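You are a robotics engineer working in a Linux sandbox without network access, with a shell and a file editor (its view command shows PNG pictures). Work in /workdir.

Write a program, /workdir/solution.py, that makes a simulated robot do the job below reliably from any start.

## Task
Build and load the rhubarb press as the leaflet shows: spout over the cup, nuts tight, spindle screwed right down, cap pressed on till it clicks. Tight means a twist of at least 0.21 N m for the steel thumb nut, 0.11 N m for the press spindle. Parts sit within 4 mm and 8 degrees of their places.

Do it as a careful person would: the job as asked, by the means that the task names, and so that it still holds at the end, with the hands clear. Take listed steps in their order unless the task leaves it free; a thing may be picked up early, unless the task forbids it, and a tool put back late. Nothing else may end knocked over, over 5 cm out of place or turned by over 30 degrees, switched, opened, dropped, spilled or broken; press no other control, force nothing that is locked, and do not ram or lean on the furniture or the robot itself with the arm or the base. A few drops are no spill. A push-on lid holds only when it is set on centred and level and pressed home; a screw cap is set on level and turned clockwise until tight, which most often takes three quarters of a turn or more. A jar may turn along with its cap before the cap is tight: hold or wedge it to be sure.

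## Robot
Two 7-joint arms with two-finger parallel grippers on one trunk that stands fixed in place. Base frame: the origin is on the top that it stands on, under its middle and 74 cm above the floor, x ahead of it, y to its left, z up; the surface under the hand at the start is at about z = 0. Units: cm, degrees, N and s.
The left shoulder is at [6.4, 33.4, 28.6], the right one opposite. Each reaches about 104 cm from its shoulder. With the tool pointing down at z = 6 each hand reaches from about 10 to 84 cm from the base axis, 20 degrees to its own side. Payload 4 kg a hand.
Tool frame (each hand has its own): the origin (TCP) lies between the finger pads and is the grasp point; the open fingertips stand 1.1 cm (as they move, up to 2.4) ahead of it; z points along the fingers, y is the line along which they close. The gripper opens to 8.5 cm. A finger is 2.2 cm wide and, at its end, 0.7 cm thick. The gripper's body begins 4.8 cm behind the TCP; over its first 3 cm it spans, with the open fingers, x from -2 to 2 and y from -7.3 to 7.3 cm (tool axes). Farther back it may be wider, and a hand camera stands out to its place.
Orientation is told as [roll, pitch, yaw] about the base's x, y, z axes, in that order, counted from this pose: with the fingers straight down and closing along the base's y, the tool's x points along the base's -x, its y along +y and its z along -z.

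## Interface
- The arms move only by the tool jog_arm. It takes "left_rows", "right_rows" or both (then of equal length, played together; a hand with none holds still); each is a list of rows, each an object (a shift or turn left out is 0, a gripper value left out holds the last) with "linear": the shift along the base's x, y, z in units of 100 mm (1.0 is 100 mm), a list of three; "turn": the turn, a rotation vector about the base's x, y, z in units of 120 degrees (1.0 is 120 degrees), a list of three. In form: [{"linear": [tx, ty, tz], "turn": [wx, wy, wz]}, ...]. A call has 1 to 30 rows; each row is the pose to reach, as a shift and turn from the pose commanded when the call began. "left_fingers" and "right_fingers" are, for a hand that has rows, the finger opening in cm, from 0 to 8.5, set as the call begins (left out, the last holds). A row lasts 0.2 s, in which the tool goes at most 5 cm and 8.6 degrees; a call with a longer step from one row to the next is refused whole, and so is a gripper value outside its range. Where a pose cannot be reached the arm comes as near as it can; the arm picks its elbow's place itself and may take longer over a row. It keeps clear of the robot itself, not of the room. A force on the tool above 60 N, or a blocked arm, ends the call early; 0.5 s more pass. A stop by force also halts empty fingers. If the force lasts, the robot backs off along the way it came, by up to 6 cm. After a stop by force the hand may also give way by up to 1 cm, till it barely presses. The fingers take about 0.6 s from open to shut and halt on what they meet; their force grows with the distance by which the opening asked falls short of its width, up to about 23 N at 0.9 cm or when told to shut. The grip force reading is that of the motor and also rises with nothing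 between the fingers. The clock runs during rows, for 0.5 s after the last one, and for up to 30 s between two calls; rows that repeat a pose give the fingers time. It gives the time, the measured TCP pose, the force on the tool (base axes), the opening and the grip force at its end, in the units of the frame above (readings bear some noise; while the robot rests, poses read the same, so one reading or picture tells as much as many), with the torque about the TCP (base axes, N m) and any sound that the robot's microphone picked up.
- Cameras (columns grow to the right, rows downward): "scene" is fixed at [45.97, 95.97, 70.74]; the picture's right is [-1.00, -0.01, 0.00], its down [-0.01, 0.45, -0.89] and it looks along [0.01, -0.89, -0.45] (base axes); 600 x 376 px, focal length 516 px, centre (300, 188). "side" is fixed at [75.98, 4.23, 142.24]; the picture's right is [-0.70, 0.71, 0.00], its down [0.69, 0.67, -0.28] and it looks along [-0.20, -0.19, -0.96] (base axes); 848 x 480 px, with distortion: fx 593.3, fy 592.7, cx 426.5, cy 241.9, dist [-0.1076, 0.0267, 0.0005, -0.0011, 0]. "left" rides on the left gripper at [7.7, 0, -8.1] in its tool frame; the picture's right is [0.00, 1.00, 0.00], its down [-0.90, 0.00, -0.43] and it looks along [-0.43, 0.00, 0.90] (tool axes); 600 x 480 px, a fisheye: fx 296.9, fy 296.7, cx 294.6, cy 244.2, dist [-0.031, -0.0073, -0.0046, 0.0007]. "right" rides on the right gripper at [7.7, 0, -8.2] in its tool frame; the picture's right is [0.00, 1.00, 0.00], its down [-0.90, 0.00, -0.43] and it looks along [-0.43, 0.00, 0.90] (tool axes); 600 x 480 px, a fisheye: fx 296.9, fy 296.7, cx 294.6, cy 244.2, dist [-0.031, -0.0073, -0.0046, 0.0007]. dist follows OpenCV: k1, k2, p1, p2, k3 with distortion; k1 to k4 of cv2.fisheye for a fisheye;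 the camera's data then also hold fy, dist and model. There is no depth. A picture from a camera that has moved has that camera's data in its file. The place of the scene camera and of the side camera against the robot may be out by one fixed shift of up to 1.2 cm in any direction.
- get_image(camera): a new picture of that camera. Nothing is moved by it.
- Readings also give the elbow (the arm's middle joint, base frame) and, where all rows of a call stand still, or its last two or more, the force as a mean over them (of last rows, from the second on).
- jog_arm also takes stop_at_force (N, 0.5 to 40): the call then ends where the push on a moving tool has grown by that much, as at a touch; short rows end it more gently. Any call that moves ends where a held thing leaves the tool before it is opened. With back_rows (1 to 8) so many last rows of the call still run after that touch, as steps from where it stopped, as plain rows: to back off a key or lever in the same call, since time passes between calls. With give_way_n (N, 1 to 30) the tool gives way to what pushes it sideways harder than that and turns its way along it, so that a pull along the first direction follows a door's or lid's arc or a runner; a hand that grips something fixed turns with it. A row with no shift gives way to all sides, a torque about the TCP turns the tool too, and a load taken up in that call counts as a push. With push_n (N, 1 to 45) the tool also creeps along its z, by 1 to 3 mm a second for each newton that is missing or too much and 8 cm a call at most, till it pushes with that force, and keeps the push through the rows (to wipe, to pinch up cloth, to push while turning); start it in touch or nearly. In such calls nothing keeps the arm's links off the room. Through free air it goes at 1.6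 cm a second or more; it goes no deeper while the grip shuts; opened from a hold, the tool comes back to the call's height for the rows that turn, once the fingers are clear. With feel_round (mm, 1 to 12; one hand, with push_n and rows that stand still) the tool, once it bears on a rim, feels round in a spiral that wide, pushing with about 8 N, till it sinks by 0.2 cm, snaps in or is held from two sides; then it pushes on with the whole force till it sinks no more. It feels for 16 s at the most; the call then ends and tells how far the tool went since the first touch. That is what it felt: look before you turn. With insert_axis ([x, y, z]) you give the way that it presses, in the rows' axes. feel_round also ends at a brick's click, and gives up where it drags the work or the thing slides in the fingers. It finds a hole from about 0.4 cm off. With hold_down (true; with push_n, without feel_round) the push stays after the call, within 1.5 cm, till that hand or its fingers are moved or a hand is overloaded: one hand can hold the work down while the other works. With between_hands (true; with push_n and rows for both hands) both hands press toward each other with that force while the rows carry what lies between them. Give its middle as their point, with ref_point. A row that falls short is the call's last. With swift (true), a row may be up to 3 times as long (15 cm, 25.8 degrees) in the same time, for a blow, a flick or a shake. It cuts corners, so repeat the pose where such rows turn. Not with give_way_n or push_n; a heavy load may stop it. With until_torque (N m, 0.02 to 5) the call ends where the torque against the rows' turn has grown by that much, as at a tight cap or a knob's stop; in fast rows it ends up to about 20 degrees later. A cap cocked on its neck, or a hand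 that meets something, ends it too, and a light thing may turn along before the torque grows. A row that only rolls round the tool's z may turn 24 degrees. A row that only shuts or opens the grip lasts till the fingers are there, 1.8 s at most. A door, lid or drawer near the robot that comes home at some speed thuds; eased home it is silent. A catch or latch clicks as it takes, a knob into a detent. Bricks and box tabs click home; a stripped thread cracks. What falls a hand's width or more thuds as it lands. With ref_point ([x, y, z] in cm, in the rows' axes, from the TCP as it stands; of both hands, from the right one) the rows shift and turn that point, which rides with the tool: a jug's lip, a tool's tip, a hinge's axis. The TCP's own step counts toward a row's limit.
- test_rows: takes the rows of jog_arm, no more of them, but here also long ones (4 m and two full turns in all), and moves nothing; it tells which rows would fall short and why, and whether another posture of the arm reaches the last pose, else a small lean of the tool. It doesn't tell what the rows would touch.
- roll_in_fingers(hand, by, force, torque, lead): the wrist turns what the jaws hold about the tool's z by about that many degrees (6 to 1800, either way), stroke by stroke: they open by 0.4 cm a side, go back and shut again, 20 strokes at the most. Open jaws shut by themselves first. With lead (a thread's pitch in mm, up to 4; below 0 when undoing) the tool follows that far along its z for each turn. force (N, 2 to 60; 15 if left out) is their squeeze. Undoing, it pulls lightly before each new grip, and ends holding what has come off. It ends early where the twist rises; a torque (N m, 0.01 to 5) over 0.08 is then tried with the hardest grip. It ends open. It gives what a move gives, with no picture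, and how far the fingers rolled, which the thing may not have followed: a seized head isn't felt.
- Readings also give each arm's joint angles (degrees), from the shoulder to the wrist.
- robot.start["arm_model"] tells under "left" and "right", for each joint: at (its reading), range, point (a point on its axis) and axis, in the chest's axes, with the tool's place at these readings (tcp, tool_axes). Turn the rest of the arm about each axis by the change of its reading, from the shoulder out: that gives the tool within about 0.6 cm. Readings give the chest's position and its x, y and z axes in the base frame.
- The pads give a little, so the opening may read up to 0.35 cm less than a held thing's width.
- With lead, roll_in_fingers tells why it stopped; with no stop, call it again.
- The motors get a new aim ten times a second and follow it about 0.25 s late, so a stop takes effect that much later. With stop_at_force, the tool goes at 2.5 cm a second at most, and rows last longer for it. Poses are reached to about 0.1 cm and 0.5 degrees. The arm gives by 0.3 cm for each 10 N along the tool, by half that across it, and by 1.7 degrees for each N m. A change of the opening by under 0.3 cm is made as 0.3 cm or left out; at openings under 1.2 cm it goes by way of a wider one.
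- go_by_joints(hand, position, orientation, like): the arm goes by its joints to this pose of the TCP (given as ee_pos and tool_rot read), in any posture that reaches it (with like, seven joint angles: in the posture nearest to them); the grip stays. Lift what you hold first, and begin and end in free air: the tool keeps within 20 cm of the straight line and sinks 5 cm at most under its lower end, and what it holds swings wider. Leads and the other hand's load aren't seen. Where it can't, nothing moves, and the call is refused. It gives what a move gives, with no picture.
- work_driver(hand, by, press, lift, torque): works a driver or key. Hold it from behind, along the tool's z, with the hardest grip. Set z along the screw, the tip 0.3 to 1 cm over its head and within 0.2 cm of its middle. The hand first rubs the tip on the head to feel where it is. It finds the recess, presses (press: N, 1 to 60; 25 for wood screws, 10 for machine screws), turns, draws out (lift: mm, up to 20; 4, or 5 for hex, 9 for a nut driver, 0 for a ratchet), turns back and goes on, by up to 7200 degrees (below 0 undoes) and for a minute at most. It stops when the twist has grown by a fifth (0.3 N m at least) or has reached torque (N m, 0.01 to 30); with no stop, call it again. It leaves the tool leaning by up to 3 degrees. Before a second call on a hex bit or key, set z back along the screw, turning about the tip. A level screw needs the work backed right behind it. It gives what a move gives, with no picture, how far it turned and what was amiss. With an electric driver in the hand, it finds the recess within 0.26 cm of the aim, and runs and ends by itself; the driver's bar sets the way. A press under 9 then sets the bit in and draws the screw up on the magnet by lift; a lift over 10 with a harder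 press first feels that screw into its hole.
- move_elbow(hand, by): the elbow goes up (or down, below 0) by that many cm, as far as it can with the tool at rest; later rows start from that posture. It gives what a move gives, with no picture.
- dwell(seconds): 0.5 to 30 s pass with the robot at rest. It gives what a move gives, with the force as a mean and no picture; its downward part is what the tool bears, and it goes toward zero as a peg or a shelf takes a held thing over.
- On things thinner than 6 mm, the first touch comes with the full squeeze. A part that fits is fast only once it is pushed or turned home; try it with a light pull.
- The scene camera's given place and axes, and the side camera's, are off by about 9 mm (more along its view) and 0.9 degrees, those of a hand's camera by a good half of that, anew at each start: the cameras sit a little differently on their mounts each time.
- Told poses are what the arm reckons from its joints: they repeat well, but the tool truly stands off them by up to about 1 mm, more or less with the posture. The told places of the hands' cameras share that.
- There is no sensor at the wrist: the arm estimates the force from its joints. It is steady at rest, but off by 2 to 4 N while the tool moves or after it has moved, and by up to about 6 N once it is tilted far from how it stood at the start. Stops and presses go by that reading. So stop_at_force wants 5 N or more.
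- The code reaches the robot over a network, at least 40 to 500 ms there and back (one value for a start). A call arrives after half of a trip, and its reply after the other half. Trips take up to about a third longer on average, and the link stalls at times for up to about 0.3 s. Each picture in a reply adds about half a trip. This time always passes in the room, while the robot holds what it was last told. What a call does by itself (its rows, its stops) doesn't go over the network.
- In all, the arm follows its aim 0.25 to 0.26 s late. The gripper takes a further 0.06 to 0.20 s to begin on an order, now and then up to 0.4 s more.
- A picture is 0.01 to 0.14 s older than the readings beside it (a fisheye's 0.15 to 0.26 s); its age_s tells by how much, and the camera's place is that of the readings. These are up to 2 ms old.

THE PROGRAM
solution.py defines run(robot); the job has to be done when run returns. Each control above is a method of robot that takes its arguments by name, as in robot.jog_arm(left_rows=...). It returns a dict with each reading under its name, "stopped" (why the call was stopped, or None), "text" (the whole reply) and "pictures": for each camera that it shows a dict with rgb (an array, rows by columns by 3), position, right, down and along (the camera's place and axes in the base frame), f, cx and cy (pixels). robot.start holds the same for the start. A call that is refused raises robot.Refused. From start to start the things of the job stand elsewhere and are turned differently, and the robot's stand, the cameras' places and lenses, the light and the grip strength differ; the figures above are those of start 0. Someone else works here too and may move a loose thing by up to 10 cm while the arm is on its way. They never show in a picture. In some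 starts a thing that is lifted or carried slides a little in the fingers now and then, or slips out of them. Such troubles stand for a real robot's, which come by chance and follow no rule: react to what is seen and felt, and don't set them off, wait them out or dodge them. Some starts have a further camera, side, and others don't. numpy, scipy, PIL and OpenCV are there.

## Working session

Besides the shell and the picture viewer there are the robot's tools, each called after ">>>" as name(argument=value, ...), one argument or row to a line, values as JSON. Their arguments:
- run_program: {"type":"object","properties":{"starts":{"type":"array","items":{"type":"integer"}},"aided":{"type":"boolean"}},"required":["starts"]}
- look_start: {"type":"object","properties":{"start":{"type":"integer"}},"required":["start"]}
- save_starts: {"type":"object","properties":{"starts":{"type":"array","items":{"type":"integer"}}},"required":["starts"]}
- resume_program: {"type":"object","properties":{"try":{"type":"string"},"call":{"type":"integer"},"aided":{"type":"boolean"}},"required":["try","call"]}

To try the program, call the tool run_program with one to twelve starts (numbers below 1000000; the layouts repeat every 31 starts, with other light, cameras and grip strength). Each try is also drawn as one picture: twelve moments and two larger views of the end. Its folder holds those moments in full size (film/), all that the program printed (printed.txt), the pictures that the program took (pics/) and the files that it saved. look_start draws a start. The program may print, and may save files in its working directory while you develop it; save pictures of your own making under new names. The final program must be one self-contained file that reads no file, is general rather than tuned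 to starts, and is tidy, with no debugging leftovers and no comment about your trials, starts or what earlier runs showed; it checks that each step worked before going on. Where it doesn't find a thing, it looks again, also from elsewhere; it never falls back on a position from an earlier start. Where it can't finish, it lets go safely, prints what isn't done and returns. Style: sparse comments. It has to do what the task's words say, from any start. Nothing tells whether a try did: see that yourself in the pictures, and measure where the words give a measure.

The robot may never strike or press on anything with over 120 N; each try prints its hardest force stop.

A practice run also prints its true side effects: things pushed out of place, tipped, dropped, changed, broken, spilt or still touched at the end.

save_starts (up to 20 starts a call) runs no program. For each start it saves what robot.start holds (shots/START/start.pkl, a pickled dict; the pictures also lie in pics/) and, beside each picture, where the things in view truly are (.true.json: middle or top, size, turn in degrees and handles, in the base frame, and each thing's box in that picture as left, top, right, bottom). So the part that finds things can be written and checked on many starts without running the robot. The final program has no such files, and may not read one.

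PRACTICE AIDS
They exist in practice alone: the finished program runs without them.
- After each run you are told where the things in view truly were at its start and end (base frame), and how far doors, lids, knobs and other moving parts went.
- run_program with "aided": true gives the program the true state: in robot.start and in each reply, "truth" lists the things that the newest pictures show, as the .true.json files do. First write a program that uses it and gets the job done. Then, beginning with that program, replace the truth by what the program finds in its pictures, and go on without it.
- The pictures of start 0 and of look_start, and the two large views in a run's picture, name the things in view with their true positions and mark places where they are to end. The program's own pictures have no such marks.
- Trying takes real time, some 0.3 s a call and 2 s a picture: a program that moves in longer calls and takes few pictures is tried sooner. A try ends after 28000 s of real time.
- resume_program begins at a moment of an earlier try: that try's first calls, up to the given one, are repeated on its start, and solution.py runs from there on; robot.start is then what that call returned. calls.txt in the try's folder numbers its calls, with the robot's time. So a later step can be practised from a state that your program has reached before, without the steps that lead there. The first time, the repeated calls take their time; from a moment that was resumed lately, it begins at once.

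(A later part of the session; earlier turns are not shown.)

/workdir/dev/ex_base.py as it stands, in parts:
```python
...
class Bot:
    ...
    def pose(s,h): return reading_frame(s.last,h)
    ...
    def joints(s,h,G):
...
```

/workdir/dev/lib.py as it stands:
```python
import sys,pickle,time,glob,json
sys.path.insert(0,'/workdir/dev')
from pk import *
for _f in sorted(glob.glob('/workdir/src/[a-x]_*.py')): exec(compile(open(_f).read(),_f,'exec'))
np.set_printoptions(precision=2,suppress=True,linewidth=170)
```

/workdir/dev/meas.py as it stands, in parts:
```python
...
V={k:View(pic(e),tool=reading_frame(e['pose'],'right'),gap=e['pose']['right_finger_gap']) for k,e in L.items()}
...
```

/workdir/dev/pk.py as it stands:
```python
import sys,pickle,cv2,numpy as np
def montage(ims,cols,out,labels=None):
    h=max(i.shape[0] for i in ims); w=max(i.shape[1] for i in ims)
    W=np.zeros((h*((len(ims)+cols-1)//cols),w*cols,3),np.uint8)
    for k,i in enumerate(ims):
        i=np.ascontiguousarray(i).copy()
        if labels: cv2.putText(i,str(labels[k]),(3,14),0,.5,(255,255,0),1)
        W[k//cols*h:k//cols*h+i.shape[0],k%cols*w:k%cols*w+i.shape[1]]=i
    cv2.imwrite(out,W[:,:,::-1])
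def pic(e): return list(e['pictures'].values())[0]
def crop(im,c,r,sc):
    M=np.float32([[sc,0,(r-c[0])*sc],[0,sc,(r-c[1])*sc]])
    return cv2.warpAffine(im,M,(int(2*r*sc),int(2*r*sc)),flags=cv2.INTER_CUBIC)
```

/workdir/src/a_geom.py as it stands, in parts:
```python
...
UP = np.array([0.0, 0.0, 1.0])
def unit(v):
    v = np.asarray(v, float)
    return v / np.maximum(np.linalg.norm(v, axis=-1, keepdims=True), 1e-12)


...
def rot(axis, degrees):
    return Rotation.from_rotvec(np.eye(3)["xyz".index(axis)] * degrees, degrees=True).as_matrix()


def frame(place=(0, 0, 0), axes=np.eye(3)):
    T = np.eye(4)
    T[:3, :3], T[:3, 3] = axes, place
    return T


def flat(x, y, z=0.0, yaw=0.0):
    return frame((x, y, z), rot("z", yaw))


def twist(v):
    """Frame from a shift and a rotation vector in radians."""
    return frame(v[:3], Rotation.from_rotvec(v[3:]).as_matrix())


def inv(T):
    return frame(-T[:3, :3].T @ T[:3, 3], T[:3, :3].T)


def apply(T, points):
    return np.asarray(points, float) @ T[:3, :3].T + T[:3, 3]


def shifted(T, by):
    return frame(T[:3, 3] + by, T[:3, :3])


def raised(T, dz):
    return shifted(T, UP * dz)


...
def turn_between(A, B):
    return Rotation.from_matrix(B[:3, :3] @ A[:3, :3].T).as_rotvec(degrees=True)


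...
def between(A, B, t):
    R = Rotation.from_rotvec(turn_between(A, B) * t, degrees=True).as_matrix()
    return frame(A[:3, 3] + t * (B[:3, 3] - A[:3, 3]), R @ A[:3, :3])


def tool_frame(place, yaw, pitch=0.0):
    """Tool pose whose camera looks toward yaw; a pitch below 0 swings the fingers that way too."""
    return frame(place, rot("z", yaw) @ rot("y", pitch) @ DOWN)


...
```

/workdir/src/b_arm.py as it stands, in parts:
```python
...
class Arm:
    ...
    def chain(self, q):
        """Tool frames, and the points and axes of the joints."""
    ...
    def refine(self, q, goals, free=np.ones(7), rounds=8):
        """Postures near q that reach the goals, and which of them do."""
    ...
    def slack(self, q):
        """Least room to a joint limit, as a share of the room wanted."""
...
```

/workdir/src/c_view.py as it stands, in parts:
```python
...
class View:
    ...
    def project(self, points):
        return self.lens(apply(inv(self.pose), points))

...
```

View /workdir/pics/m1.png

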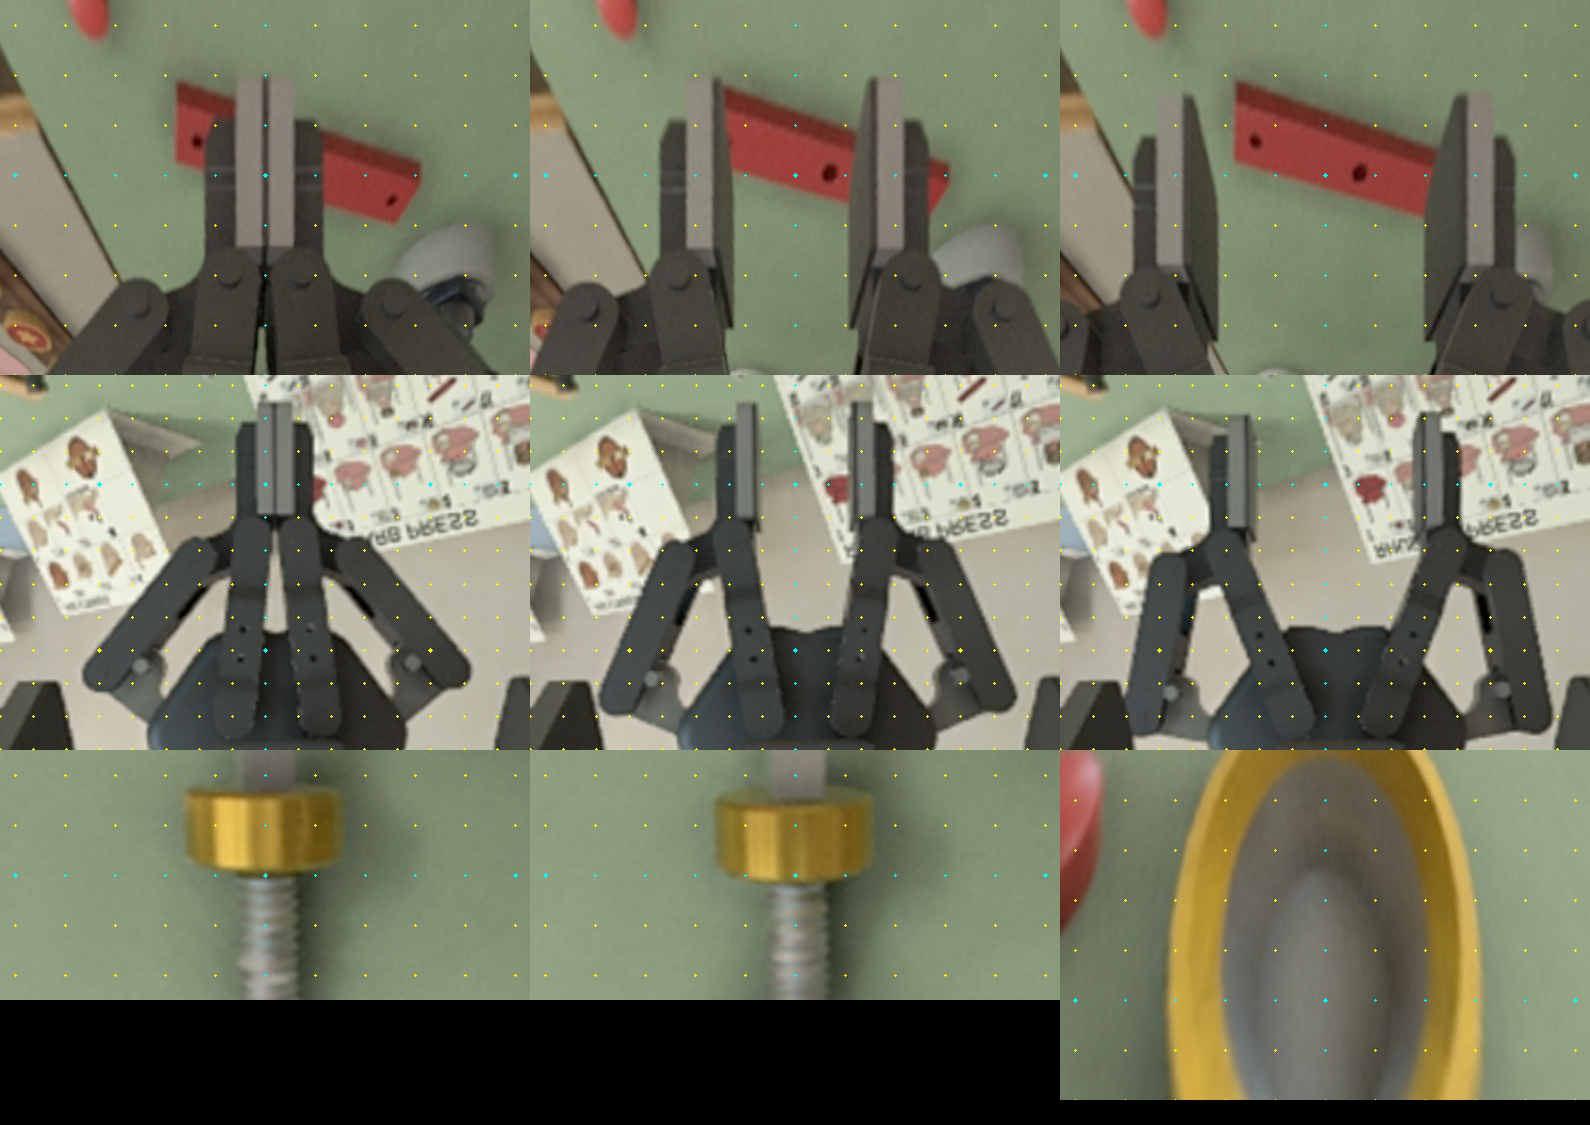

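```bash
cd /workdir && cat > dev/t1.py <<'EOF'
exec(open('/workdir/dev/meas.py').read())
CT=np.load('dev/ct.npy')
ks=[k for k in V if k.startswith(('base','post','ring','plate','pan','disc','bag'))]
sift=cv2.SIFT_create(contrastThreshold=0.02)
F={}
for k in ks:
    g=cv2.cvtColor(V[k].rgb.astype(np.uint8),cv2.COLOR_RGB2GRAY); m=np.zeros(g.shape,np.uint8); m[:290]=255
    kp,d=sift.detectAndCompute(g,m); F[k]=(np.array([p.pt for p in kp])-.25,d)
def rays(v,px):
    u=cv2.fisheye.undistortPoints(((px-v.centre)/v.f)[None].astype(np.float64),np.eye(3),v.dist)[0]
    return unit(np.c_[u,np.ones(len(u))])
pairs=[]
bf=cv2.BFMatcher()
def epi(va,vb,ra,rb):
    a,b=ra@va.pose[:3,:3].T,rb@vb.pose[:3,:3].T; t=vb.pose[:3,3]-va.pose[:3,3]
    na,nb=np.cross(t,a),np.cross(t,b)
    return (na*b).sum(1)/np.sqrt((na**2).sum(1)+(nb**2).sum(1))*297
for a,b in itertools.combinations(ks,2):
    m=[x for x,y in bf.knnMatch(F[a][1],F[b][1],2) if x.distance<.6*y.distance]
    if len(m)<6: continue
    ra,rb=rays(V[a],F[a][0][[x.queryIdx for x in m]]),rays(V[b],F[b][0][[x.trainIdx for x in m]])
    ok=np.abs(epi(V[a],V[b],ra,rb))<4
    pairs.append((a,b,ra[ok],rb[ok]))
for w in (0,.3,.5,.7,1):
    for v in V.values(): v.mix=between(v.told,v.tool@CT,w)
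    def res(p):
        for v in V.values(): v.pose=v.mix@twist(p)
        return np.concatenate([epi(V[a],V[b],ra,rb) for a,b,ra,rb in pairs])
    r=least_squares(res,np.load('dev/mount1.npy'),loss='cauchy',f_scale=.3)
    print(w,np.median(np.abs(r.fun)),r.x[:3].round(3)*10,np.degrees(r.x[3:]), np.std([np.median(epi(V[a],V[b],ra,rb)) for a,b,ra,rb in pairs if len(ra)>40]))
EOF
python3 dev/t1.py
cat src/a_geom.py src/b_arm.py dev/ex_base.py > solution.py; cat >> solution.py <<'EOF'
def run(robot):
    np.set_printoptions(suppress=True,linewidth=200,precision=2)
    b=Bot(robot)
    b.joints('left',tool_frame((40,45,40),-60))
    G=tool_frame((55,-20,26),150); b.joints('right',G)
    def rep(tag):
        T=b.pose('right'); print(tag,T[:3,3]-G[:3,3],turn_between(G,T),b.last['right_contact_force'],b.last['right_torque'],round(b.last['clock'],1))
    def jog(rows,**kw):
        b.last=robot.jog_arm(right_rows=[{'linear':[x/10 for x in r[:3]],'turn':[x/120 for x in r[3:]]} for r in rows],**kw)
    rep('0')
    for i in range(8): jog([(.03,0,0,0,0,0)]); rep('x+.03')
    for i in range(5): jog([(0,0,0,0,0,.2)]); rep('rz+.2')
    for i in range(6): jog([(0,.03,.5,0,0,0),(0,.03,0,0,0,0)]); rep('hop y+.03')
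    for i in range(4): jog([(0,0,-.1*k,0,0,0) for k in range(1,11)]); rep('down 1')
    for i in range(2): jog([(0,0,-1,0,0,0)],stop_at_force=5); rep('down 1 saf')
    for i in range(3): jog([(0,0,2,0,0,0)]); rep('up 2')
    b.last=robot.dwell(seconds=.5); rep('dwell'); print(b.last.keys())
    for k in range(3): b.joints('right',raised(G,3)); b.joints('right',G); rep('gbj')
EOF
```

```text
0 0.33800999516888897 [-2.71 -2.84 -2.27] [-0.21 -0.11  0.07] 0.39968538899582245
0.3 0.3286752946960563 [-2.68 -2.97 -2.2 ] [-0.22 -0.11  0.05] 0.4013948694245399
0.5 0.3256807925120214 [-2.66 -3.04 -2.15] [-0.22 -0.11  0.04] 0.4061877831557354
0.7 0.33436999742566487 [-2.63 -3.1  -2.11] [-0.22 -0.11  0.03] 0.4124853748288082
1 0.3458078085782935 [-2.58 -3.17 -2.05] [-0.22 -0.11  0.02] 0.42520032520992007
```

>>> run_program(
  starts=[0],
  aided=true,
)

```text
start 0: the program ran to its end; ended at 56 s after 37 calls; force stops 0; side effects: none; picture: runs/008_start0/film.png
truly, at the start (base frame, cm): press base middle [46.7, -28.9, 9.2], turned 135.0 degrees; juice cup middle [55.0, -15.1, 1.8], turned 80.0 degrees; juice strainer middle [38.6, 0.1, 1.3], turned 140.0 degrees; juice pan middle [68.7, -35.0, 1.1], turned -137.0 degrees; press basket middle [81.2, -41.6, 2.9], turned 146.0 degrees; rhubarb pulp bag middle [61.4, -44.9, 0.9], turned 146.0 degrees; drain disc middle [63.4, -65.4, 0.5], turned 34.0 degrees; rhubarb pulp bag middle [34.0, -38.9, 0.9], turned 35.0 degrees; press plate middle [51.6, -50.0, 1.4], turned -123.0 degrees; press beam middle [19.4, 2.7, 0.9], turned 26.0 degrees; press handle middle [20.8, -26.4, 0.7], turned -55.0 degrees; steel thumb nut middle [31.0, -16.7, 0.8], turned -29.0 degrees; steel thumb nut middle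 [29.1, -23.1, 0.8], turned -8.0 degrees; press spindle middle [40.4, -12.4, 1.4], turned 99.0 degrees; spindle cap middle [34.7, 5.6, 0.9], turned 128.0 degrees; rhubarb press leaflet middle [28.1, -53.8, 13.3], turned 135.0 degrees
truly, at the end (base frame, cm): press base middle [46.7, -28.9, 9.2], turned 135.0 degrees; juice cup middle [55.0, -15.1, 1.8], turned 80.0 degrees; juice strainer middle [38.6, 0.1, 1.3], turned 140.0 degrees; juice pan middle [68.7, -35.0, 1.1], turned -137.0 degrees; press basket middle [81.2, -41.6, 2.9], turned 146.0 degrees; rhubarb pulp bag middle [61.4, -44.9, 0.9], turned 146.0 degrees; drain disc middle [63.4, -65.4, 0.5], turned 34.0 degrees; rhubarb pulp bag middle [34.0, -38.9, 0.9], turned 35.0 degrees; press plate middle [51.6, -50.0, 1.4], turned -123.0 degrees; press beam middle [19.4, 2.7, 0.9], turned 26.0 degrees; press handle middle [20.8, -26.4, 0.7], turned -55.0 degrees; steel thumb nut middle [31.0, -16.7, 0.8], turned -29.0 degrees; steel thumb nut middle [29.1, -23.1, 0.8], turned -8.0 degrees; press spindle middle [40.4, -12.4, 1.4], turned 99.0 degrees; spindle cap middle [34.7, 5.6, 0.9], turned 128.0 degrees; spindle holder middle [30.4, -9.2, 2.3], turned 135.0 degrees
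6 0.16 0.01] [0.05 0.09 0.9 ] [0.3, 0.1, -0.4] [0.08, 0.15, -0.01] 32.1
hop y+.03 [0.25 0.16 0.02] [0.05 0.09 0.9 ] [-0.6, 0.2, 0.3] [-0.04, 0.0, 0.12] 33.2
hop y+.03 [ 0.26  0.17 -0.01] [0.05 0.09 0.9 ] [-0.2, 0.2, 0.3] [-0.13, 0.06, 0.06] 34.1
down 1 [ 0.26  0.18 -1.01] [0.05 0.09 0.9 ] [0.5, 0.9, 0.5] [-0.21, 0.14, 0.05] 36.7
down 1 [ 0.21  0.19 -2.03] [0.05 0.09 0.9 ] [-0.4, 0.3, -0.3] [-0.1, 0.01, 0.09] 39.5
down 1 [ 0.25  0.21 -2.98] [0.05 0.09 0.9 ] [-0.7, -0.1, 0.6] [-0.05, 0.03, 0.07] 42.2
down 1 [ 0.22  0.21 -4.01] [0.05 0.09 0.9 ] [-0.1, 1.2, 1.1] [-0.21, 0.02, 0.08] 44.7
down 1 saf [ 0.23  0.2  -5.  ] [0.05 0.09 0.9 ] [0.0, 0.7, 0.8] [-0.14, 0.1, 0.14] 45.7
down 1 saf [ 0.22  0.2  -6.01] [0.05 0.09 0.9 ] [-0.6, 0.6, 0.9] [-0.09, -0.02, 0.04] 46.6
up 2 [ 0.25  0.22 -3.97] [ 0.09 -0.05  0.9 ] [0.5, 0.0, -0.6] [-0.02, 0.13, 0.07] 47.4
up 2 [ 0.21  0.18 -2.  ] [ 0.09 -0.05  0.9 ] [0.7, -0.1, -0.2] [0.09, 0.08, -0.11] 48.2
up 2 [0.2  0.14 0.03] [ 0.09 -0.05  0.9 ] [0.1, -0.4, -0.6] [0.08, 0.05, -0.01] 48.9
dwell [ 0.2   0.14 -0.02] [0.05 0.09 0.9 ] [0.1, -0.3, -0.5] [0.06, 0.05, -0.01] 50.0
dict_keys(['stopped', 'text', 'clock', 'left_ee_pos', 'left_tool_rot', 'left_contact_force', 'left_mean force', 'left_torque', 'left_finger_gap', 'left_grasp_force', 'left_joint angles', 'left_elbow', 'right_ee_pos', 'right_tool_rot', 'right_contact_force', 'right_mean force', 'right_torque', 'right_finger_gap', 'right_grasp_force', 'right_joint angles', 'right_elbow', 'chest position', 'chest axes', 'truth', 'pictures'])
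joints [ 15.  28.   0.  73.  -0.  79. -45.] [ 0.2  0.1  0.4 -0.1 -0.3  0.1  0.3] dq 5.0 t 1.0 [-0.01  0.    0.03] None
joints [ 15.  29.   0.  77.  -0.  74. -45.] [ 0.2  0.2  0.4 -0.3 -0.3  0.2  0.3] dq 5.0 t 1.0 [ 0.05  0.   -0.04] None
gbj [ 0.05  0.   -0.04] [0.01 0.22 0.  ] [-0.3, 0.7, 0.7] [-0.13, -0.03, 0.06] 52.0
joints [ 15.  28.   0.  73.  -0.  79. -45.] [ 0.3  0.1  0.5 -0.1 -0.3  0.1  0.3] dq 5.0 t 1.0 [0.02 0.01 0.02] None
joints [ 15.  29.   0.  77.  -0.  74. -45.] [ 0.3  0.2  0.5 -0.3 -0.3  0.2  0.3] dq 5.0 t 1.0 [ 0.04  0.02 -0.01] None
gbj [ 0.04  0.02 -0.01] [0.01 0.22 0.  ] [-0.2, 0.5, -0.1] [0.06, 0.12, 0.13] 54.0
joints [ 15.  28.   0.  73.  -0.  79. -45.] [ 0.3  0.1  0.6 -0.1 -0.4  0.1  0.3] dq 5.0 t 1.0 [0.01 0.   0.01] None
joints [ 15.  29.   0.  77.  -0.  74. -45.] [ 0.3  0.1  0.6 -0.2 -0.4  0.2  0.3] dq 5.0 t 1.0 [-0.03  0.02 -0.03] None
gbj [-0.03  0.02 -0.03] [0.01 0.22 0.  ] [-0.9, 1.4, 0.1] [-0.15, -0.07, 0.07] 56.0
```

```bash
cd /workdir && head -22 runs/008_start0/printed.txt | cut -c1-120
```

```text
joints [ -20.    6.    0.   83.    0.   91. -100.] [ 2.3  0.1  2.8 -0.2 -0.4  0.3  0.5] dq 237.0 t 12.7 [-0.01 -0.04  0.
joints [ 15.  29.   0.  77.  -0.  74. -45.] [ 0.1  0.1  0.1 -0.1 -0.1  0.  -0.1] dq 98.0 t 5.6 [ 0.    0.07 -0.03] None
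0 [ 0.    0.07 -0.03] [ 0.05  0.09 -0.1 ] [-0.5, 0.1, 0.1] [-0.04, -0.06, -0.01] 18.3
x+.03 [ 0.01  0.05 -0.01] [ 0.05  0.09 -0.1 ] [-0.5, 0.1, 0.0] [-0.04, -0.06, -0.01] 19.1
x+.03 [ 0.01  0.05 -0.02] [ 0.05  0.09 -0.1 ] [-0.5, 0.1, 0.0] [-0.04, -0.06, -0.01] 19.9
x+.03 [ 0.12  0.02 -0.02] [ 0.05  0.09 -0.1 ] [-0.3, -0.4, 0.0] [0.06, -0.05, -0.06] 20.6
x+.03 [ 0.11  0.02 -0.02] [ 0.05  0.09 -0.1 ] [-0.4, -0.4, 0.0] [0.06, -0.07, -0.06] 21.4
x+.03 [ 0.11  0.02 -0.02] [ 0.05  0.09 -0.1 ] [-0.4, -0.4, 0.0] [0.07, -0.07, -0.06] 22.1
x+.03 [0.2  0.04 0.01] [ 0.05  0.09 -0.1 ] [-0.1, -0.8, -0.7] [0.09, 0.02, 0.0] 22.9
x+.03 [0.19 0.04 0.  ] [ 0.05  0.09 -0.1 ] [-0.1, -0.7, -0.6] [0.08, 0.01, 0.0] 23.7
x+.03 [0.19 0.04 0.  ] [ 0.05  0.09 -0.1 ] [-0.1, -0.8, -0.6] [0.1, 0.03, 0.0] 24.5
rz+.2 [0.19 0.03 0.  ] [0.05 0.09 0.4 ] [-0.5, -1.0, -0.3] [0.14, -0.03, 0.0] 25.2
rz+.2 [0.19 0.04 0.  ] [0.05 0.09 0.4 ] [-0.5, -1.0, -0.3] [0.14, -0.03, -0.01] 26.0
rz+.2 [0.19 0.04 0.  ] [0.05 0.09 0.4 ] [-0.5, -0.9, -0.2] [0.13, -0.02, -0.01] 26.8
rz+.2 [0.19 0.03 0.  ] [0.05 0.09 0.9 ] [-0.5, -0.5, -0.5] [0.06, -0.05, 0.04] 27.5
rz+.2 [0.19 0.04 0.  ] [0.05 0.09 0.9 ] [-0.5, -0.5, -0.5] [0.05, -0.04, 0.03] 28.3
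hop y+.03 [0.22 0.05 0.01] [0.05 0.09 0.9 ] [-0.3, 0.8, 0.1] [-0.12, -0.1, 0.0] 29.2
hop y+.03 [0.22 0.05 0.  ] [0.05 0.09 0.9 ] [-0.5, 0.1, 0.5] [0.01, -0.02, -0.03] 30.2
hop y+.03 [0.23 0.06 0.03] [0.05 0.09 0.9 ] [-0.1, -0.1, -0.3] [0.06, 0.05, -0.07] 31.1
hop y+.03 [0.26 0.16 0.01] [0.05 0.09 0.9 ] [0.3, 0.1, -0.4] [0.08, 0.15, -0.01] 32.1
hop y+.03 [0.25 0.16 0.02] [0.05 0.09 0.9 ] [-0.6, 0.2, 0.3] [-0.04, 0.0, 0.12] 33.2
hop y+.03 [ 0.26  0.17 -0.01] [0.05 0.09 0.9 ] [-0.2, 0.2, 0.3] [-0.13, 0.06, 0.06] 34.1
```

```bash
cd /workdir && cat > dev/t1.py <<'EOF'
exec(open('/workdir/dev/meas.py').read())
np.set_printoptions(precision=3)
for ks in (['own-90_8.5','own-90_6.5','own-90_5.4','own-90_3','own-90_1.5','own-90_0'],['own_0','own_1.5','own_3','own_5.4','own_6.5','own_8.5']):
  for a,b in zip(ks,ks[1:]):
    g=[cv2.cvtColor(V[k].rgb.astype(np.uint8),cv2.COLOR_RGB2GRAY) for k in(a,b)]
    m=np.zeros(g[0].shape,np.uint8); m[60:260,170:420]=255
    p=cv2.goodFeaturesToTrack(g[0],60,.05,5,mask=m); q,st,_=cv2.calcOpticalFlowPyrLK(g[0],g[1],p,None)
    P=apply(V[a].pose,[[0,0,40.]]); print(a,b,np.median(q-p,0)[0],'predicted',(V[b].project(P)-V[a].project(P))[0])
EOF
python3 dev/t1.py; grep -o "right_joint.*" runs/008_start0/printed.txt | head -3
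```

```text
own-90_8.5 own-90_6.5 [-2.002  0.494] predicted [-1.642  0.35 ]
own-90_6.5 own-90_5.4 [ 0.006 -0.012] predicted [0.001 0.013]
own-90_5.4 own-90_3 [-0.093 -0.759] predicted [ 0.041 -0.706]
own-90_3 own-90_1.5 [-0.503  0.892] predicted [-0.588  0.697]
own-90_1.5 own-90_0 [ 0.709 -0.253] predicted [ 0.832 -0.292]
own_0 own_1.5 [ 0.254 -0.097] predicted [-0.367  0.051]
own_1.5 own_3 [0.036 0.013] predicted [0. 0.]
own_3 own_5.4 [-0.05  -0.023] predicted [0. 0.]
own_5.4 own_6.5 [0.057 0.063] predicted [0. 0.]
own_6.5 own_8.5 [-0.076 -0.039] predicted [0.    0.032]
right_joint angles', 'right_elbow', 'chest position', 'chest axes', 'truth', 'pictures'])
```

```bash
cd /workdir && cat > src/d_shapes.py <<'EOF'
# ---------------------------------------------------------------- shapes

class Solid:
    """A box, or a tube along its own z where a bore is given."""

    def __init__(self, pose, half, bore=None):
        self.pose, self.back, self.half, self.bore = pose, inv(pose), np.array(half, float), bore

    def distance(self, points):
        p = apply(self.back, points)
        d = np.abs(p) - self.half
        if self.bore is not None:
            r = np.hypot(p[..., 0], p[..., 1])
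            d[..., 0] = np.maximum(r - self.half[0], self.bore - r) if self.bore else r - self.half[0]
            d = d[..., ::2]
        return np.linalg.norm(np.maximum(d, 0), axis=-1) + np.minimum(d.max(-1), 0)

    def hides(self, eye, points, grow):
        p = apply(self.back, points)
        d = apply(self.back, eye) - p
        d[np.abs(d) < 1e-9] = 1e-9
        half = self.half + grow
        a, b = (-half - p) / d, (half - p) / d
        near, far = np.maximum(np.minimum(a, b).max(-1), 0), np.minimum(np.maximum(a, b).min(-1), 1)
        if self.bore is None:
            return near < far
        p, d = p[..., :2], d[..., :2]
        closest = np.clip(-(p * d).sum(-1) / (d * d).sum(-1), near, far)
        r = [np.linalg.norm(p + t[..., None] * d, axis=-1) for t in (closest, near, far)]
        return (near < far) & (r[0] < half[0]) & (np.maximum(r[1], r[2]) > self.bore - grow)

    def cloud(self):
        p = np.array(list(itertools.product(*(np.linspace(-h, h, 2 + int(1.6 * h)) for h in self.half))))
        if self.bore is not None:
            r = np.hypot(p[:, 0], p[:, 1]) + 1e-9
            p[:, :2] *= (np.clip(r, self.bore, self.half[0]) / r)[:, None]
        return apply(self.pose, p)


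def tube(r, z0, z1, bore=0.0, x=0.0, y=0.0):
    return Solid(flat(x, y, (z0 + z1) / 2), (r, r, (z1 - z0) / 2), bore)


def box(hx, hy, z0, z1, x=0.0, y=0.0, yaw=0.0):
    return Solid(flat(x, y, (z0 + z1) / 2, yaw), (hx, hy, (z1 - z0) / 2))


def circle(r, z, x=0.0, y=0.0, span=(0, 360)):
    """Edge samples: rows of a point and the edge's direction there."""
    n = max(4, int((span[1] - span[0]) / 360 * min(16 + 16 * r, 72)))
    a = np.radians(span[0] + (np.arange(n) + 0.5) / n * (span[1] - span[0]))
    return np.c_[x + r * np.cos(a), y + r * np.sin(a), np.full(n, z), -np.sin(a), np.cos(a), np.zeros(n)]


def segment(a, b, spacing=0.4):
    a, b = np.array(a, float), np.array(b, float)
    n = max(3, int(np.linalg.norm(b - a) / spacing))
    return np.c_[a + (np.arange(n)[:, None] + 1) / (n + 1) * (b - a), np.tile(unit(b - a), (n, 1))]


def rectangle(hx, hy, z, trim=0.0, spacing=0.4):
    return np.vstack([segment((trim - hx, s * hy, z), (hx - trim, s * hy, z), spacing) for s in (1, -1)]
                     + [segment((s * hx, trim - hy, z), (s * hx, hy - trim, z), spacing / 2) for s in (1, -1)])


def outline(points, closed=True):
    points = np.array(points, float)
    return np.c_[points, unit(np.roll(points, -1, 0) - np.roll(points, 1, 0))][slice(None) if closed else slice(1, -1)]


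class Shape:
    """Solids for clearance and hiding; edges and rods (x, y, r, z0, z1) for fitting to pictures."""

    def __init__(self, solids, edges=(), rods=()):
        self.solids, self.rods = solids, rods
        self.edges = np.vstack([np.zeros((0, 6)), *edges])
        self.cloud = np.vstack([s.cloud() for s in solids])
        low, high = self.cloud.min(0), self.cloud.max(0)
        self.middle, self.reach = (low + high) / 2, np.linalg.norm(high - low) / 2

    def edges_from(self, eye):
        lines = [self.edges]
        for x, y, r, z0, z1 in self.rods:
            toward = math.atan2(eye[1] - y, eye[0] - x)
            spread = math.acos(min(1.0, r / max(math.hypot(eye[0] - x, eye[1] - y), 1e-6)))
            for a in (toward - spread, toward + spread):
                at = (x + r * math.cos(a), y + r * math.sin(a))
                lines.append(segment((*at, z0), (*at, z1), min(0.4, (z1 - z0) / 8)))
        return np.vstack(lines)

    def hides(self, eye, points, grow=-0.04):
        return np.any([s.hides(eye, points, grow) for s in self.solids], 0)


POST_X, SHOULDER_Z, STUD_Z, BED_Z, PLATE_Z, CUP_Y = 8.3, 15.85, 18.4, 5.6, 0.9, -9.45
LEAFLET_LEAN = frame(axes=rot("x", 63.0))


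def base_shape():
    solids = [box(10, 5.25, 0, PLATE_Z, y=0.75), box(3.6, 4.25, 0, PLATE_Z, y=-8.75), tube(4.0, PLATE_Z, 4.6),
              tube(5.8, 4.6, BED_Z), box(9.9, 1.5, 3.8, BED_Z), tube(3.2, PLATE_Z, 1.4, 2.9, y=CUP_Y)]
    solids += [box(0.4, 0.6, 4.6, 6.5, 6.05 * math.cos(a), 6.05 * math.sin(a), math.degrees(a))
               for a in np.radians([45, 135, 225, 315])]
    edges = [segment((-3, -12.95, PLATE_Z), (3, -12.95, PLATE_Z)), circle(5.8, BED_Z, span=(55, 125)),
             circle(5.8, BED_Z, span=(235, 305))]
    rods = []
    for s in (1, -1):
        solids += [box(5.3, 2.5, 0, PLATE_Z, s * 4.8, -7.25, s * 53), tube(0.8, BED_Z, SHOULDER_Z, x=s * POST_X),
                   tube(0.4, SHOULDER_Z, STUD_Z, x=s * POST_X)]
        edges += [segment((s * 9.96, 5, PLATE_Z), (s * 9.96, -4, PLATE_Z)), segment((s * 2, 5.98, PLATE_Z), (s * 9, 5.98, PLATE_Z)),
                  segment((s * 9.96, -4.52, PLATE_Z), (s * 3.63, -12.93, PLATE_Z)),
                  circle(0.8, SHOULDER_Z, s * POST_X)[::2], circle(0.39, STUD_Z, s * POST_X)[::2]]
        edges += [segment((s * 6, t * 1.5, BED_Z), (s * 9.6, t * 1.5, BED_Z), 0.6) for t in (1, -1)]
        rods += [(s * POST_X, 0, 0.8, 9.0, 15.5), (s * POST_X, 0, 0.39, 16.4, 18.3)]
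    return Shape(solids, edges, rods)


def bag_outline(z, size=2.7):
    a = np.radians(np.arange(0, 360, 6))
    r = size / (np.abs(np.cos(a)) ** 3.3 + np.abs(np.sin(a)) ** 3.3) ** (1 / 3.3)
    return np.c_[r * np.cos(a), r * np.sin(a), np.full(len(a), z)]


def basket_shape():
    edges = []
    for a in np.arange(16) * 22.5:
        top = np.vstack([segment((r, -0.62, 5.8), (r, 0.62, 5.8)) for r in (3.7, 4.27)]
                        + [segment((3.7, y, 5.8), (4.27, y, 5.8))[1:2] for y in (-0.62, 0.62)])
        edges.append((top.reshape(-1, 3) @ rot("z", a).T).reshape(-1, 6))
    return Shape([tube(4.25, 0, 5.8, 3.72), tube(4.4, 0.5, 5.2, 4.0)], edges)


def leaflet_shape():
    board = rectangle(21, 14.85, 0, spacing=2.0) + [0, 14.85, 0, 0, 0, 0]
    return Shape([Solid(LEAFLET_LEAN @ flat(0, 14.85, -0.2), (21, 14.85, 0.2)), box(21, 6, 0, 12, y=13.3)],
                 [(board.reshape(-1, 3) @ LEAFLET_LEAN[:3, :3].T).reshape(-1, 6)])


SHAPES = {
    "base": base_shape(),
    "cup": Shape([tube(2.7, 0, 3.6, 2.4), tube(2.7, 0, 0.4)], [circle(2.7, 3.6), circle(2.39, 3.6)]),
    "strainer": Shape([tube(2.85, 1.85, 2.65, 2.55), tube(2.1, 0, 1.85)],
                      [circle(2.86, 2.65), circle(2.54, 2.65), circle(2.0, 1.82)]),
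    "pan": Shape([tube(5.5, 0, 2.2, 5.25), tube(5.5, 0, 0.25), box(0.95, 1.4, 0, 1.4, y=-6.8)],
                 [circle(5.5, 2.2, span=(-78, 258)), circle(5.25, 2.2, span=(-78, 258)),
                  *(segment((x, -5.5, 2.2), (x, -8.2, 1.1), 0.25) for x in (-0.95, 0.95))]),
    "basket": basket_shape(),
    "bag": Shape([tube(2.65, 0, 1.5), box(2.1, 2.1, 0, 1.5)], [outline(bag_outline(1.25))]),
    "disc": Shape([tube(2.9, 0, 0.9)], [circle(2.9, 0.9)]),
    "plate": Shape([tube(3.55, 0, 1.0), tube(1.4, 1.0, 2.8)], [circle(3.55, 1.0), circle(1.39, 2.8)], [(0, 0, 1.4, 1.2, 2.7)]),
    "beam": Shape([box(9.9, 1.7, 0, 1.8)],
                  [rectangle(9.9, 1.7, 1.8), circle(0.62, 1.8), circle(0.47, 1.8, POST_X), circle(0.47, 1.8, -POST_X)]),
    "nut": Shape([tube(1.45, 0, 1.6)], [circle(1.45, 1.6), circle(0.4, 1.6)]),
    "spindle": Shape([tube(0.6, 0, 4.1), tube(1.5, 4.1, 5.5), box(0.48, 0.48, 5.5, 6.8), tube(0.3, 6.8, 7.7)],
                     [circle(1.5, 4.1), circle(1.5, 5.5), circle(0.55, 0)],
                     [(0, 0, 0.57, 0.2, 4.0), (0, 0, 1.5, 4.1, 5.5), (0, 0, 0.3, 6.8, 7.6)]),
    "handle": Shape([box(5.2, 1.08, 0, 1.3)], [rectangle(5.2, 1.09, 1.3, 0.45), rectangle(0.52, 0.52, 1.3, spacing=0.2)]),
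    "cap": Shape([tube(1.08, 0, 1.4)], [circle(1.09, 1.4), circle(1.09, 0.05)], [(0, 0, 1.1, 0.1, 1.3)]),
    "holder": Shape([box(2.2, 2.2, 0, 4.5)], [rectangle(2.2, 2.2, 4.5, spacing=0.3), circle(0.68, 4.5)]),
    "leaflet": leaflet_shape(),
}


def tip_lead(gap):
    """How far the fingertips stand ahead of the TCP."""
    return 2.4 - 5.715 + math.sqrt(5.715 ** 2 - (gap / 2 - 0.6) ** 2)


def finger_shape(gap):
    tip, y = tip_lead(gap), gap / 2
    solids, edges = [box(2, 7.5, -8, tip - 3.85)], []
    for s in (1, -1):
        solids += [box(1.1, 0.31, tip - 3.8, tip - 0.3, y=s * (y + 0.31)), box(0.75, 0.31, tip - 3.8, tip, y=s * (y + 0.31)),
                   box(0.75, 0.32, tip - 3.8, tip - 0.65, y=s * (y + 0.93))]
        edges += [segment((1.1, s * (y + dy), tip - 3.7), (1.1, s * (y + dy), tip - 0.5), 0.25) for dy in (0.07, 0.58)]
        edges += [segment((1.1, s * (y + 0.12), z), (1.1, s * (y + 0.53), z)) for z in (tip - 3.8, tip - 0.45)]
    return Shape(solids, edges)


def hand_balls(gap):
    """Gripper and hand camera as rows of x, y, z and radius, in the tool frame."""
    tip, y = tip_lead(gap), gap / 2
    balls = [(0, 0, -6.6, 1.9), (0, 0, -11, 3.9), (8.1, 0, -8.9, 2.2), (5.3, 0, -10.8, 1.2)]
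    balls += [(0, 0, -z, 4.8) for z in (15, 19, 23, 27)]
    for s in (1, -1):
        balls += [(x, s * (y + 0.33), tip - dz, 0.33) for x in (-0.75, 0, 0.75) for dz in (0.36, 1.1, 2.0, 3.0)]
        balls += [(x, s * (y + 0.9), tip - dz, 0.38) for x in (-0.4, 0.4) for dz in (1.05, 2.0, 3.0)]
        elbow, hip = np.array([y + 2.35, tip - 5.0]), np.array([6.15 + 0.06 * gap, -6.5 - 0.27 * gap])
        balls += [(x, s * (y + 0.8), tip - 4.3, 0.75) for x in (-1.2, 0, 1.2)]
        for t in np.linspace(0, 1, 4):
            link = elbow + t * (hip - elbow)
            balls += [(x, s * link[0], link[1], 0.85) for x in (-0.8, 0.8)]
        balls += [(0, s * 2.4, -7.5, 2.1), (-4.2, s * 1.1, -8.5, 1.6), (6.0, s * 2.8, -15.2, 2.3)]
    return np.array(balls)


EOF
cat > src/g_world.py <<'EOF'
# ---------------------------------------------------------------- the room and paths through it

def kind_of(name):
    return name.rstrip("0123456789")


class World:
    """Where things are, and how much room there is among them."""

    def __init__(self):
        self.poses = {}
        self.fixtures = []
        self.clutter = None

    def things(self, skip=()):
        return [(SHAPES[kind_of(name)], pose) for name, pose in self.poses.items() if name not in skip]

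    def clearance(self, points, radii, skip=(), table=True, most=4.0):
        """Least distance to anything, for each row of balls."""
        room = np.minimum(points[..., 2], most + radii) if table else np.broadcast_to(most + radii, points.shape[:-1]).copy()
        if self.clutter is not None:
            room = np.minimum(room, self.clutter(points))
        for shape, pose in self.things(skip) + [(shape, np.eye(4)) for shape in self.fixtures]:
            near = np.linalg.norm(points - apply(pose, shape.middle), axis=-1) < shape.reach + most + radii
            if near.any():
                local = apply(inv(pose), points[near])
                room[near] = np.minimum(room[near], np.min([s.distance(local) for s in shape.solids], 0))
        return (room - radii).min(-1)

    def hidden(self, eye, points, skip=()):
        hidden = np.zeros(len(points), bool)
        for shape, pose in self.things(skip):
            back = inv(pose)
            hidden |= shape.hides(apply(back, eye), apply(back, points), 0.03)
        return hidden


def carry(poses, points):
    return np.einsum("nij,mj->nmi", poses[:, :3, :3], points) + poses[:, None, :3, 3]


def link_clearance(arm, world, q):
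    joints = arm.chain(q)[1]
    t = np.linspace(0, 1, 7)[None, :, None]
    links = np.hstack([joints[:, 1:2] + t[:, 2:] * (joints[:, 3:4] - joints[:, 1:2]), joints[:, 3:4] + t * (joints[:, 5:6] - joints[:, 3:4])])
    return world.clearance(links, np.full(links.shape[1], 5.0))


def plan_path(arm, world, balls, start, goal, skip=(), margin=2.0):
    """Clear ways from one posture to another, as lists of postures, the cheapest first."""
    def room(q):
        hand = world.clearance(carry(arm.chain(q)[0], balls[:, :3]), balls[:, 3], skip)
        return np.minimum(hand, link_clearance(arm, world, q))

    known = {}

    def clear(a, b):
        key = (a.tobytes(), b.tobytes())
        if key not in known:
            ends = arm.chain([a, b])[0]
            n = 3 + int(np.abs(a - b).max() / 6 + np.linalg.norm(ends[0, :3, 3] - ends[1, :3, 3]) / 1.5)
            r = room(np.linspace(a, b, n))
            wanted = np.full(n, margin)
            for end, posture in ((0, start), (-1, goal)):
                if (a, b)[end] is posture:
                    wanted = np.minimum(wanted, r[end] - 0.1 + 0.4 * np.abs(np.linspace(0, 1, n) + end) * margin)
            known[key] = bool((r >= wanted).all())
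        return known[key]

    def above(q):
        T = arm.chain(q)[0][0]
        w = T[:3, 3] - arm.wrist * T[:3, 2] - arm.shoulder
        inward = unit([w[0], w[1], 0]) * np.clip((50 - math.hypot(w[0], w[1])) / 30, -0.7, 0.7)
        lifts = [(dz, pull) for dz in (3, 7, 12, 18, 26) for pull in (0, 1)]
        goals = np.array([shifted(T, dz * (UP + pull * inward)) for dz, pull in lifts])
        found, ok = arm.refine(np.tile(q, (len(goals), 1)), goals, np.array([1, 1, 0, 1, 1, 1, 1.0]), 15)
        ok &= (arm.slack(found) > 0.3) & (np.abs(found - q).max(1) < 70)
        return [(0, q)] + [(dz + pull, f) for (dz, pull), f, good in zip(lifts, found, ok) if good]

    for (_, a), (_, b) in sorted(itertools.product(above(start), above(goal)), key=lambda ab: ab[0][0] + ab[1][0]):
        if (a is start or clear(start, a)) and (b is goal or clear(b, goal)) and clear(a, b):
            yield [q for q in (a, b) if q is not start and q is not goal] + [goal]


EOF
python3 - <<'EOF'
exec(open('dev/lib.py').read())
print([round(tip_lead(g),2) for g in (0,3,5.4,8.5)], len(hand_balls(3)), {k:len(s.cloud) for k,s in SHAPES.items()})
EOF
```

```text
[2.37, 2.33, 2.0, 1.08] 72 {'base': 1772, 'cup': 216, 'strainer': 147, 'pan': 536, 'basket': 789, 'bag': 183, 'disc': 72, 'plate': 146, 'beam': 204, 'nut': 48, 'spindle': 88, 'handle': 90, 'cap': 27, 'holder': 125, 'leaflet': 5985}
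```

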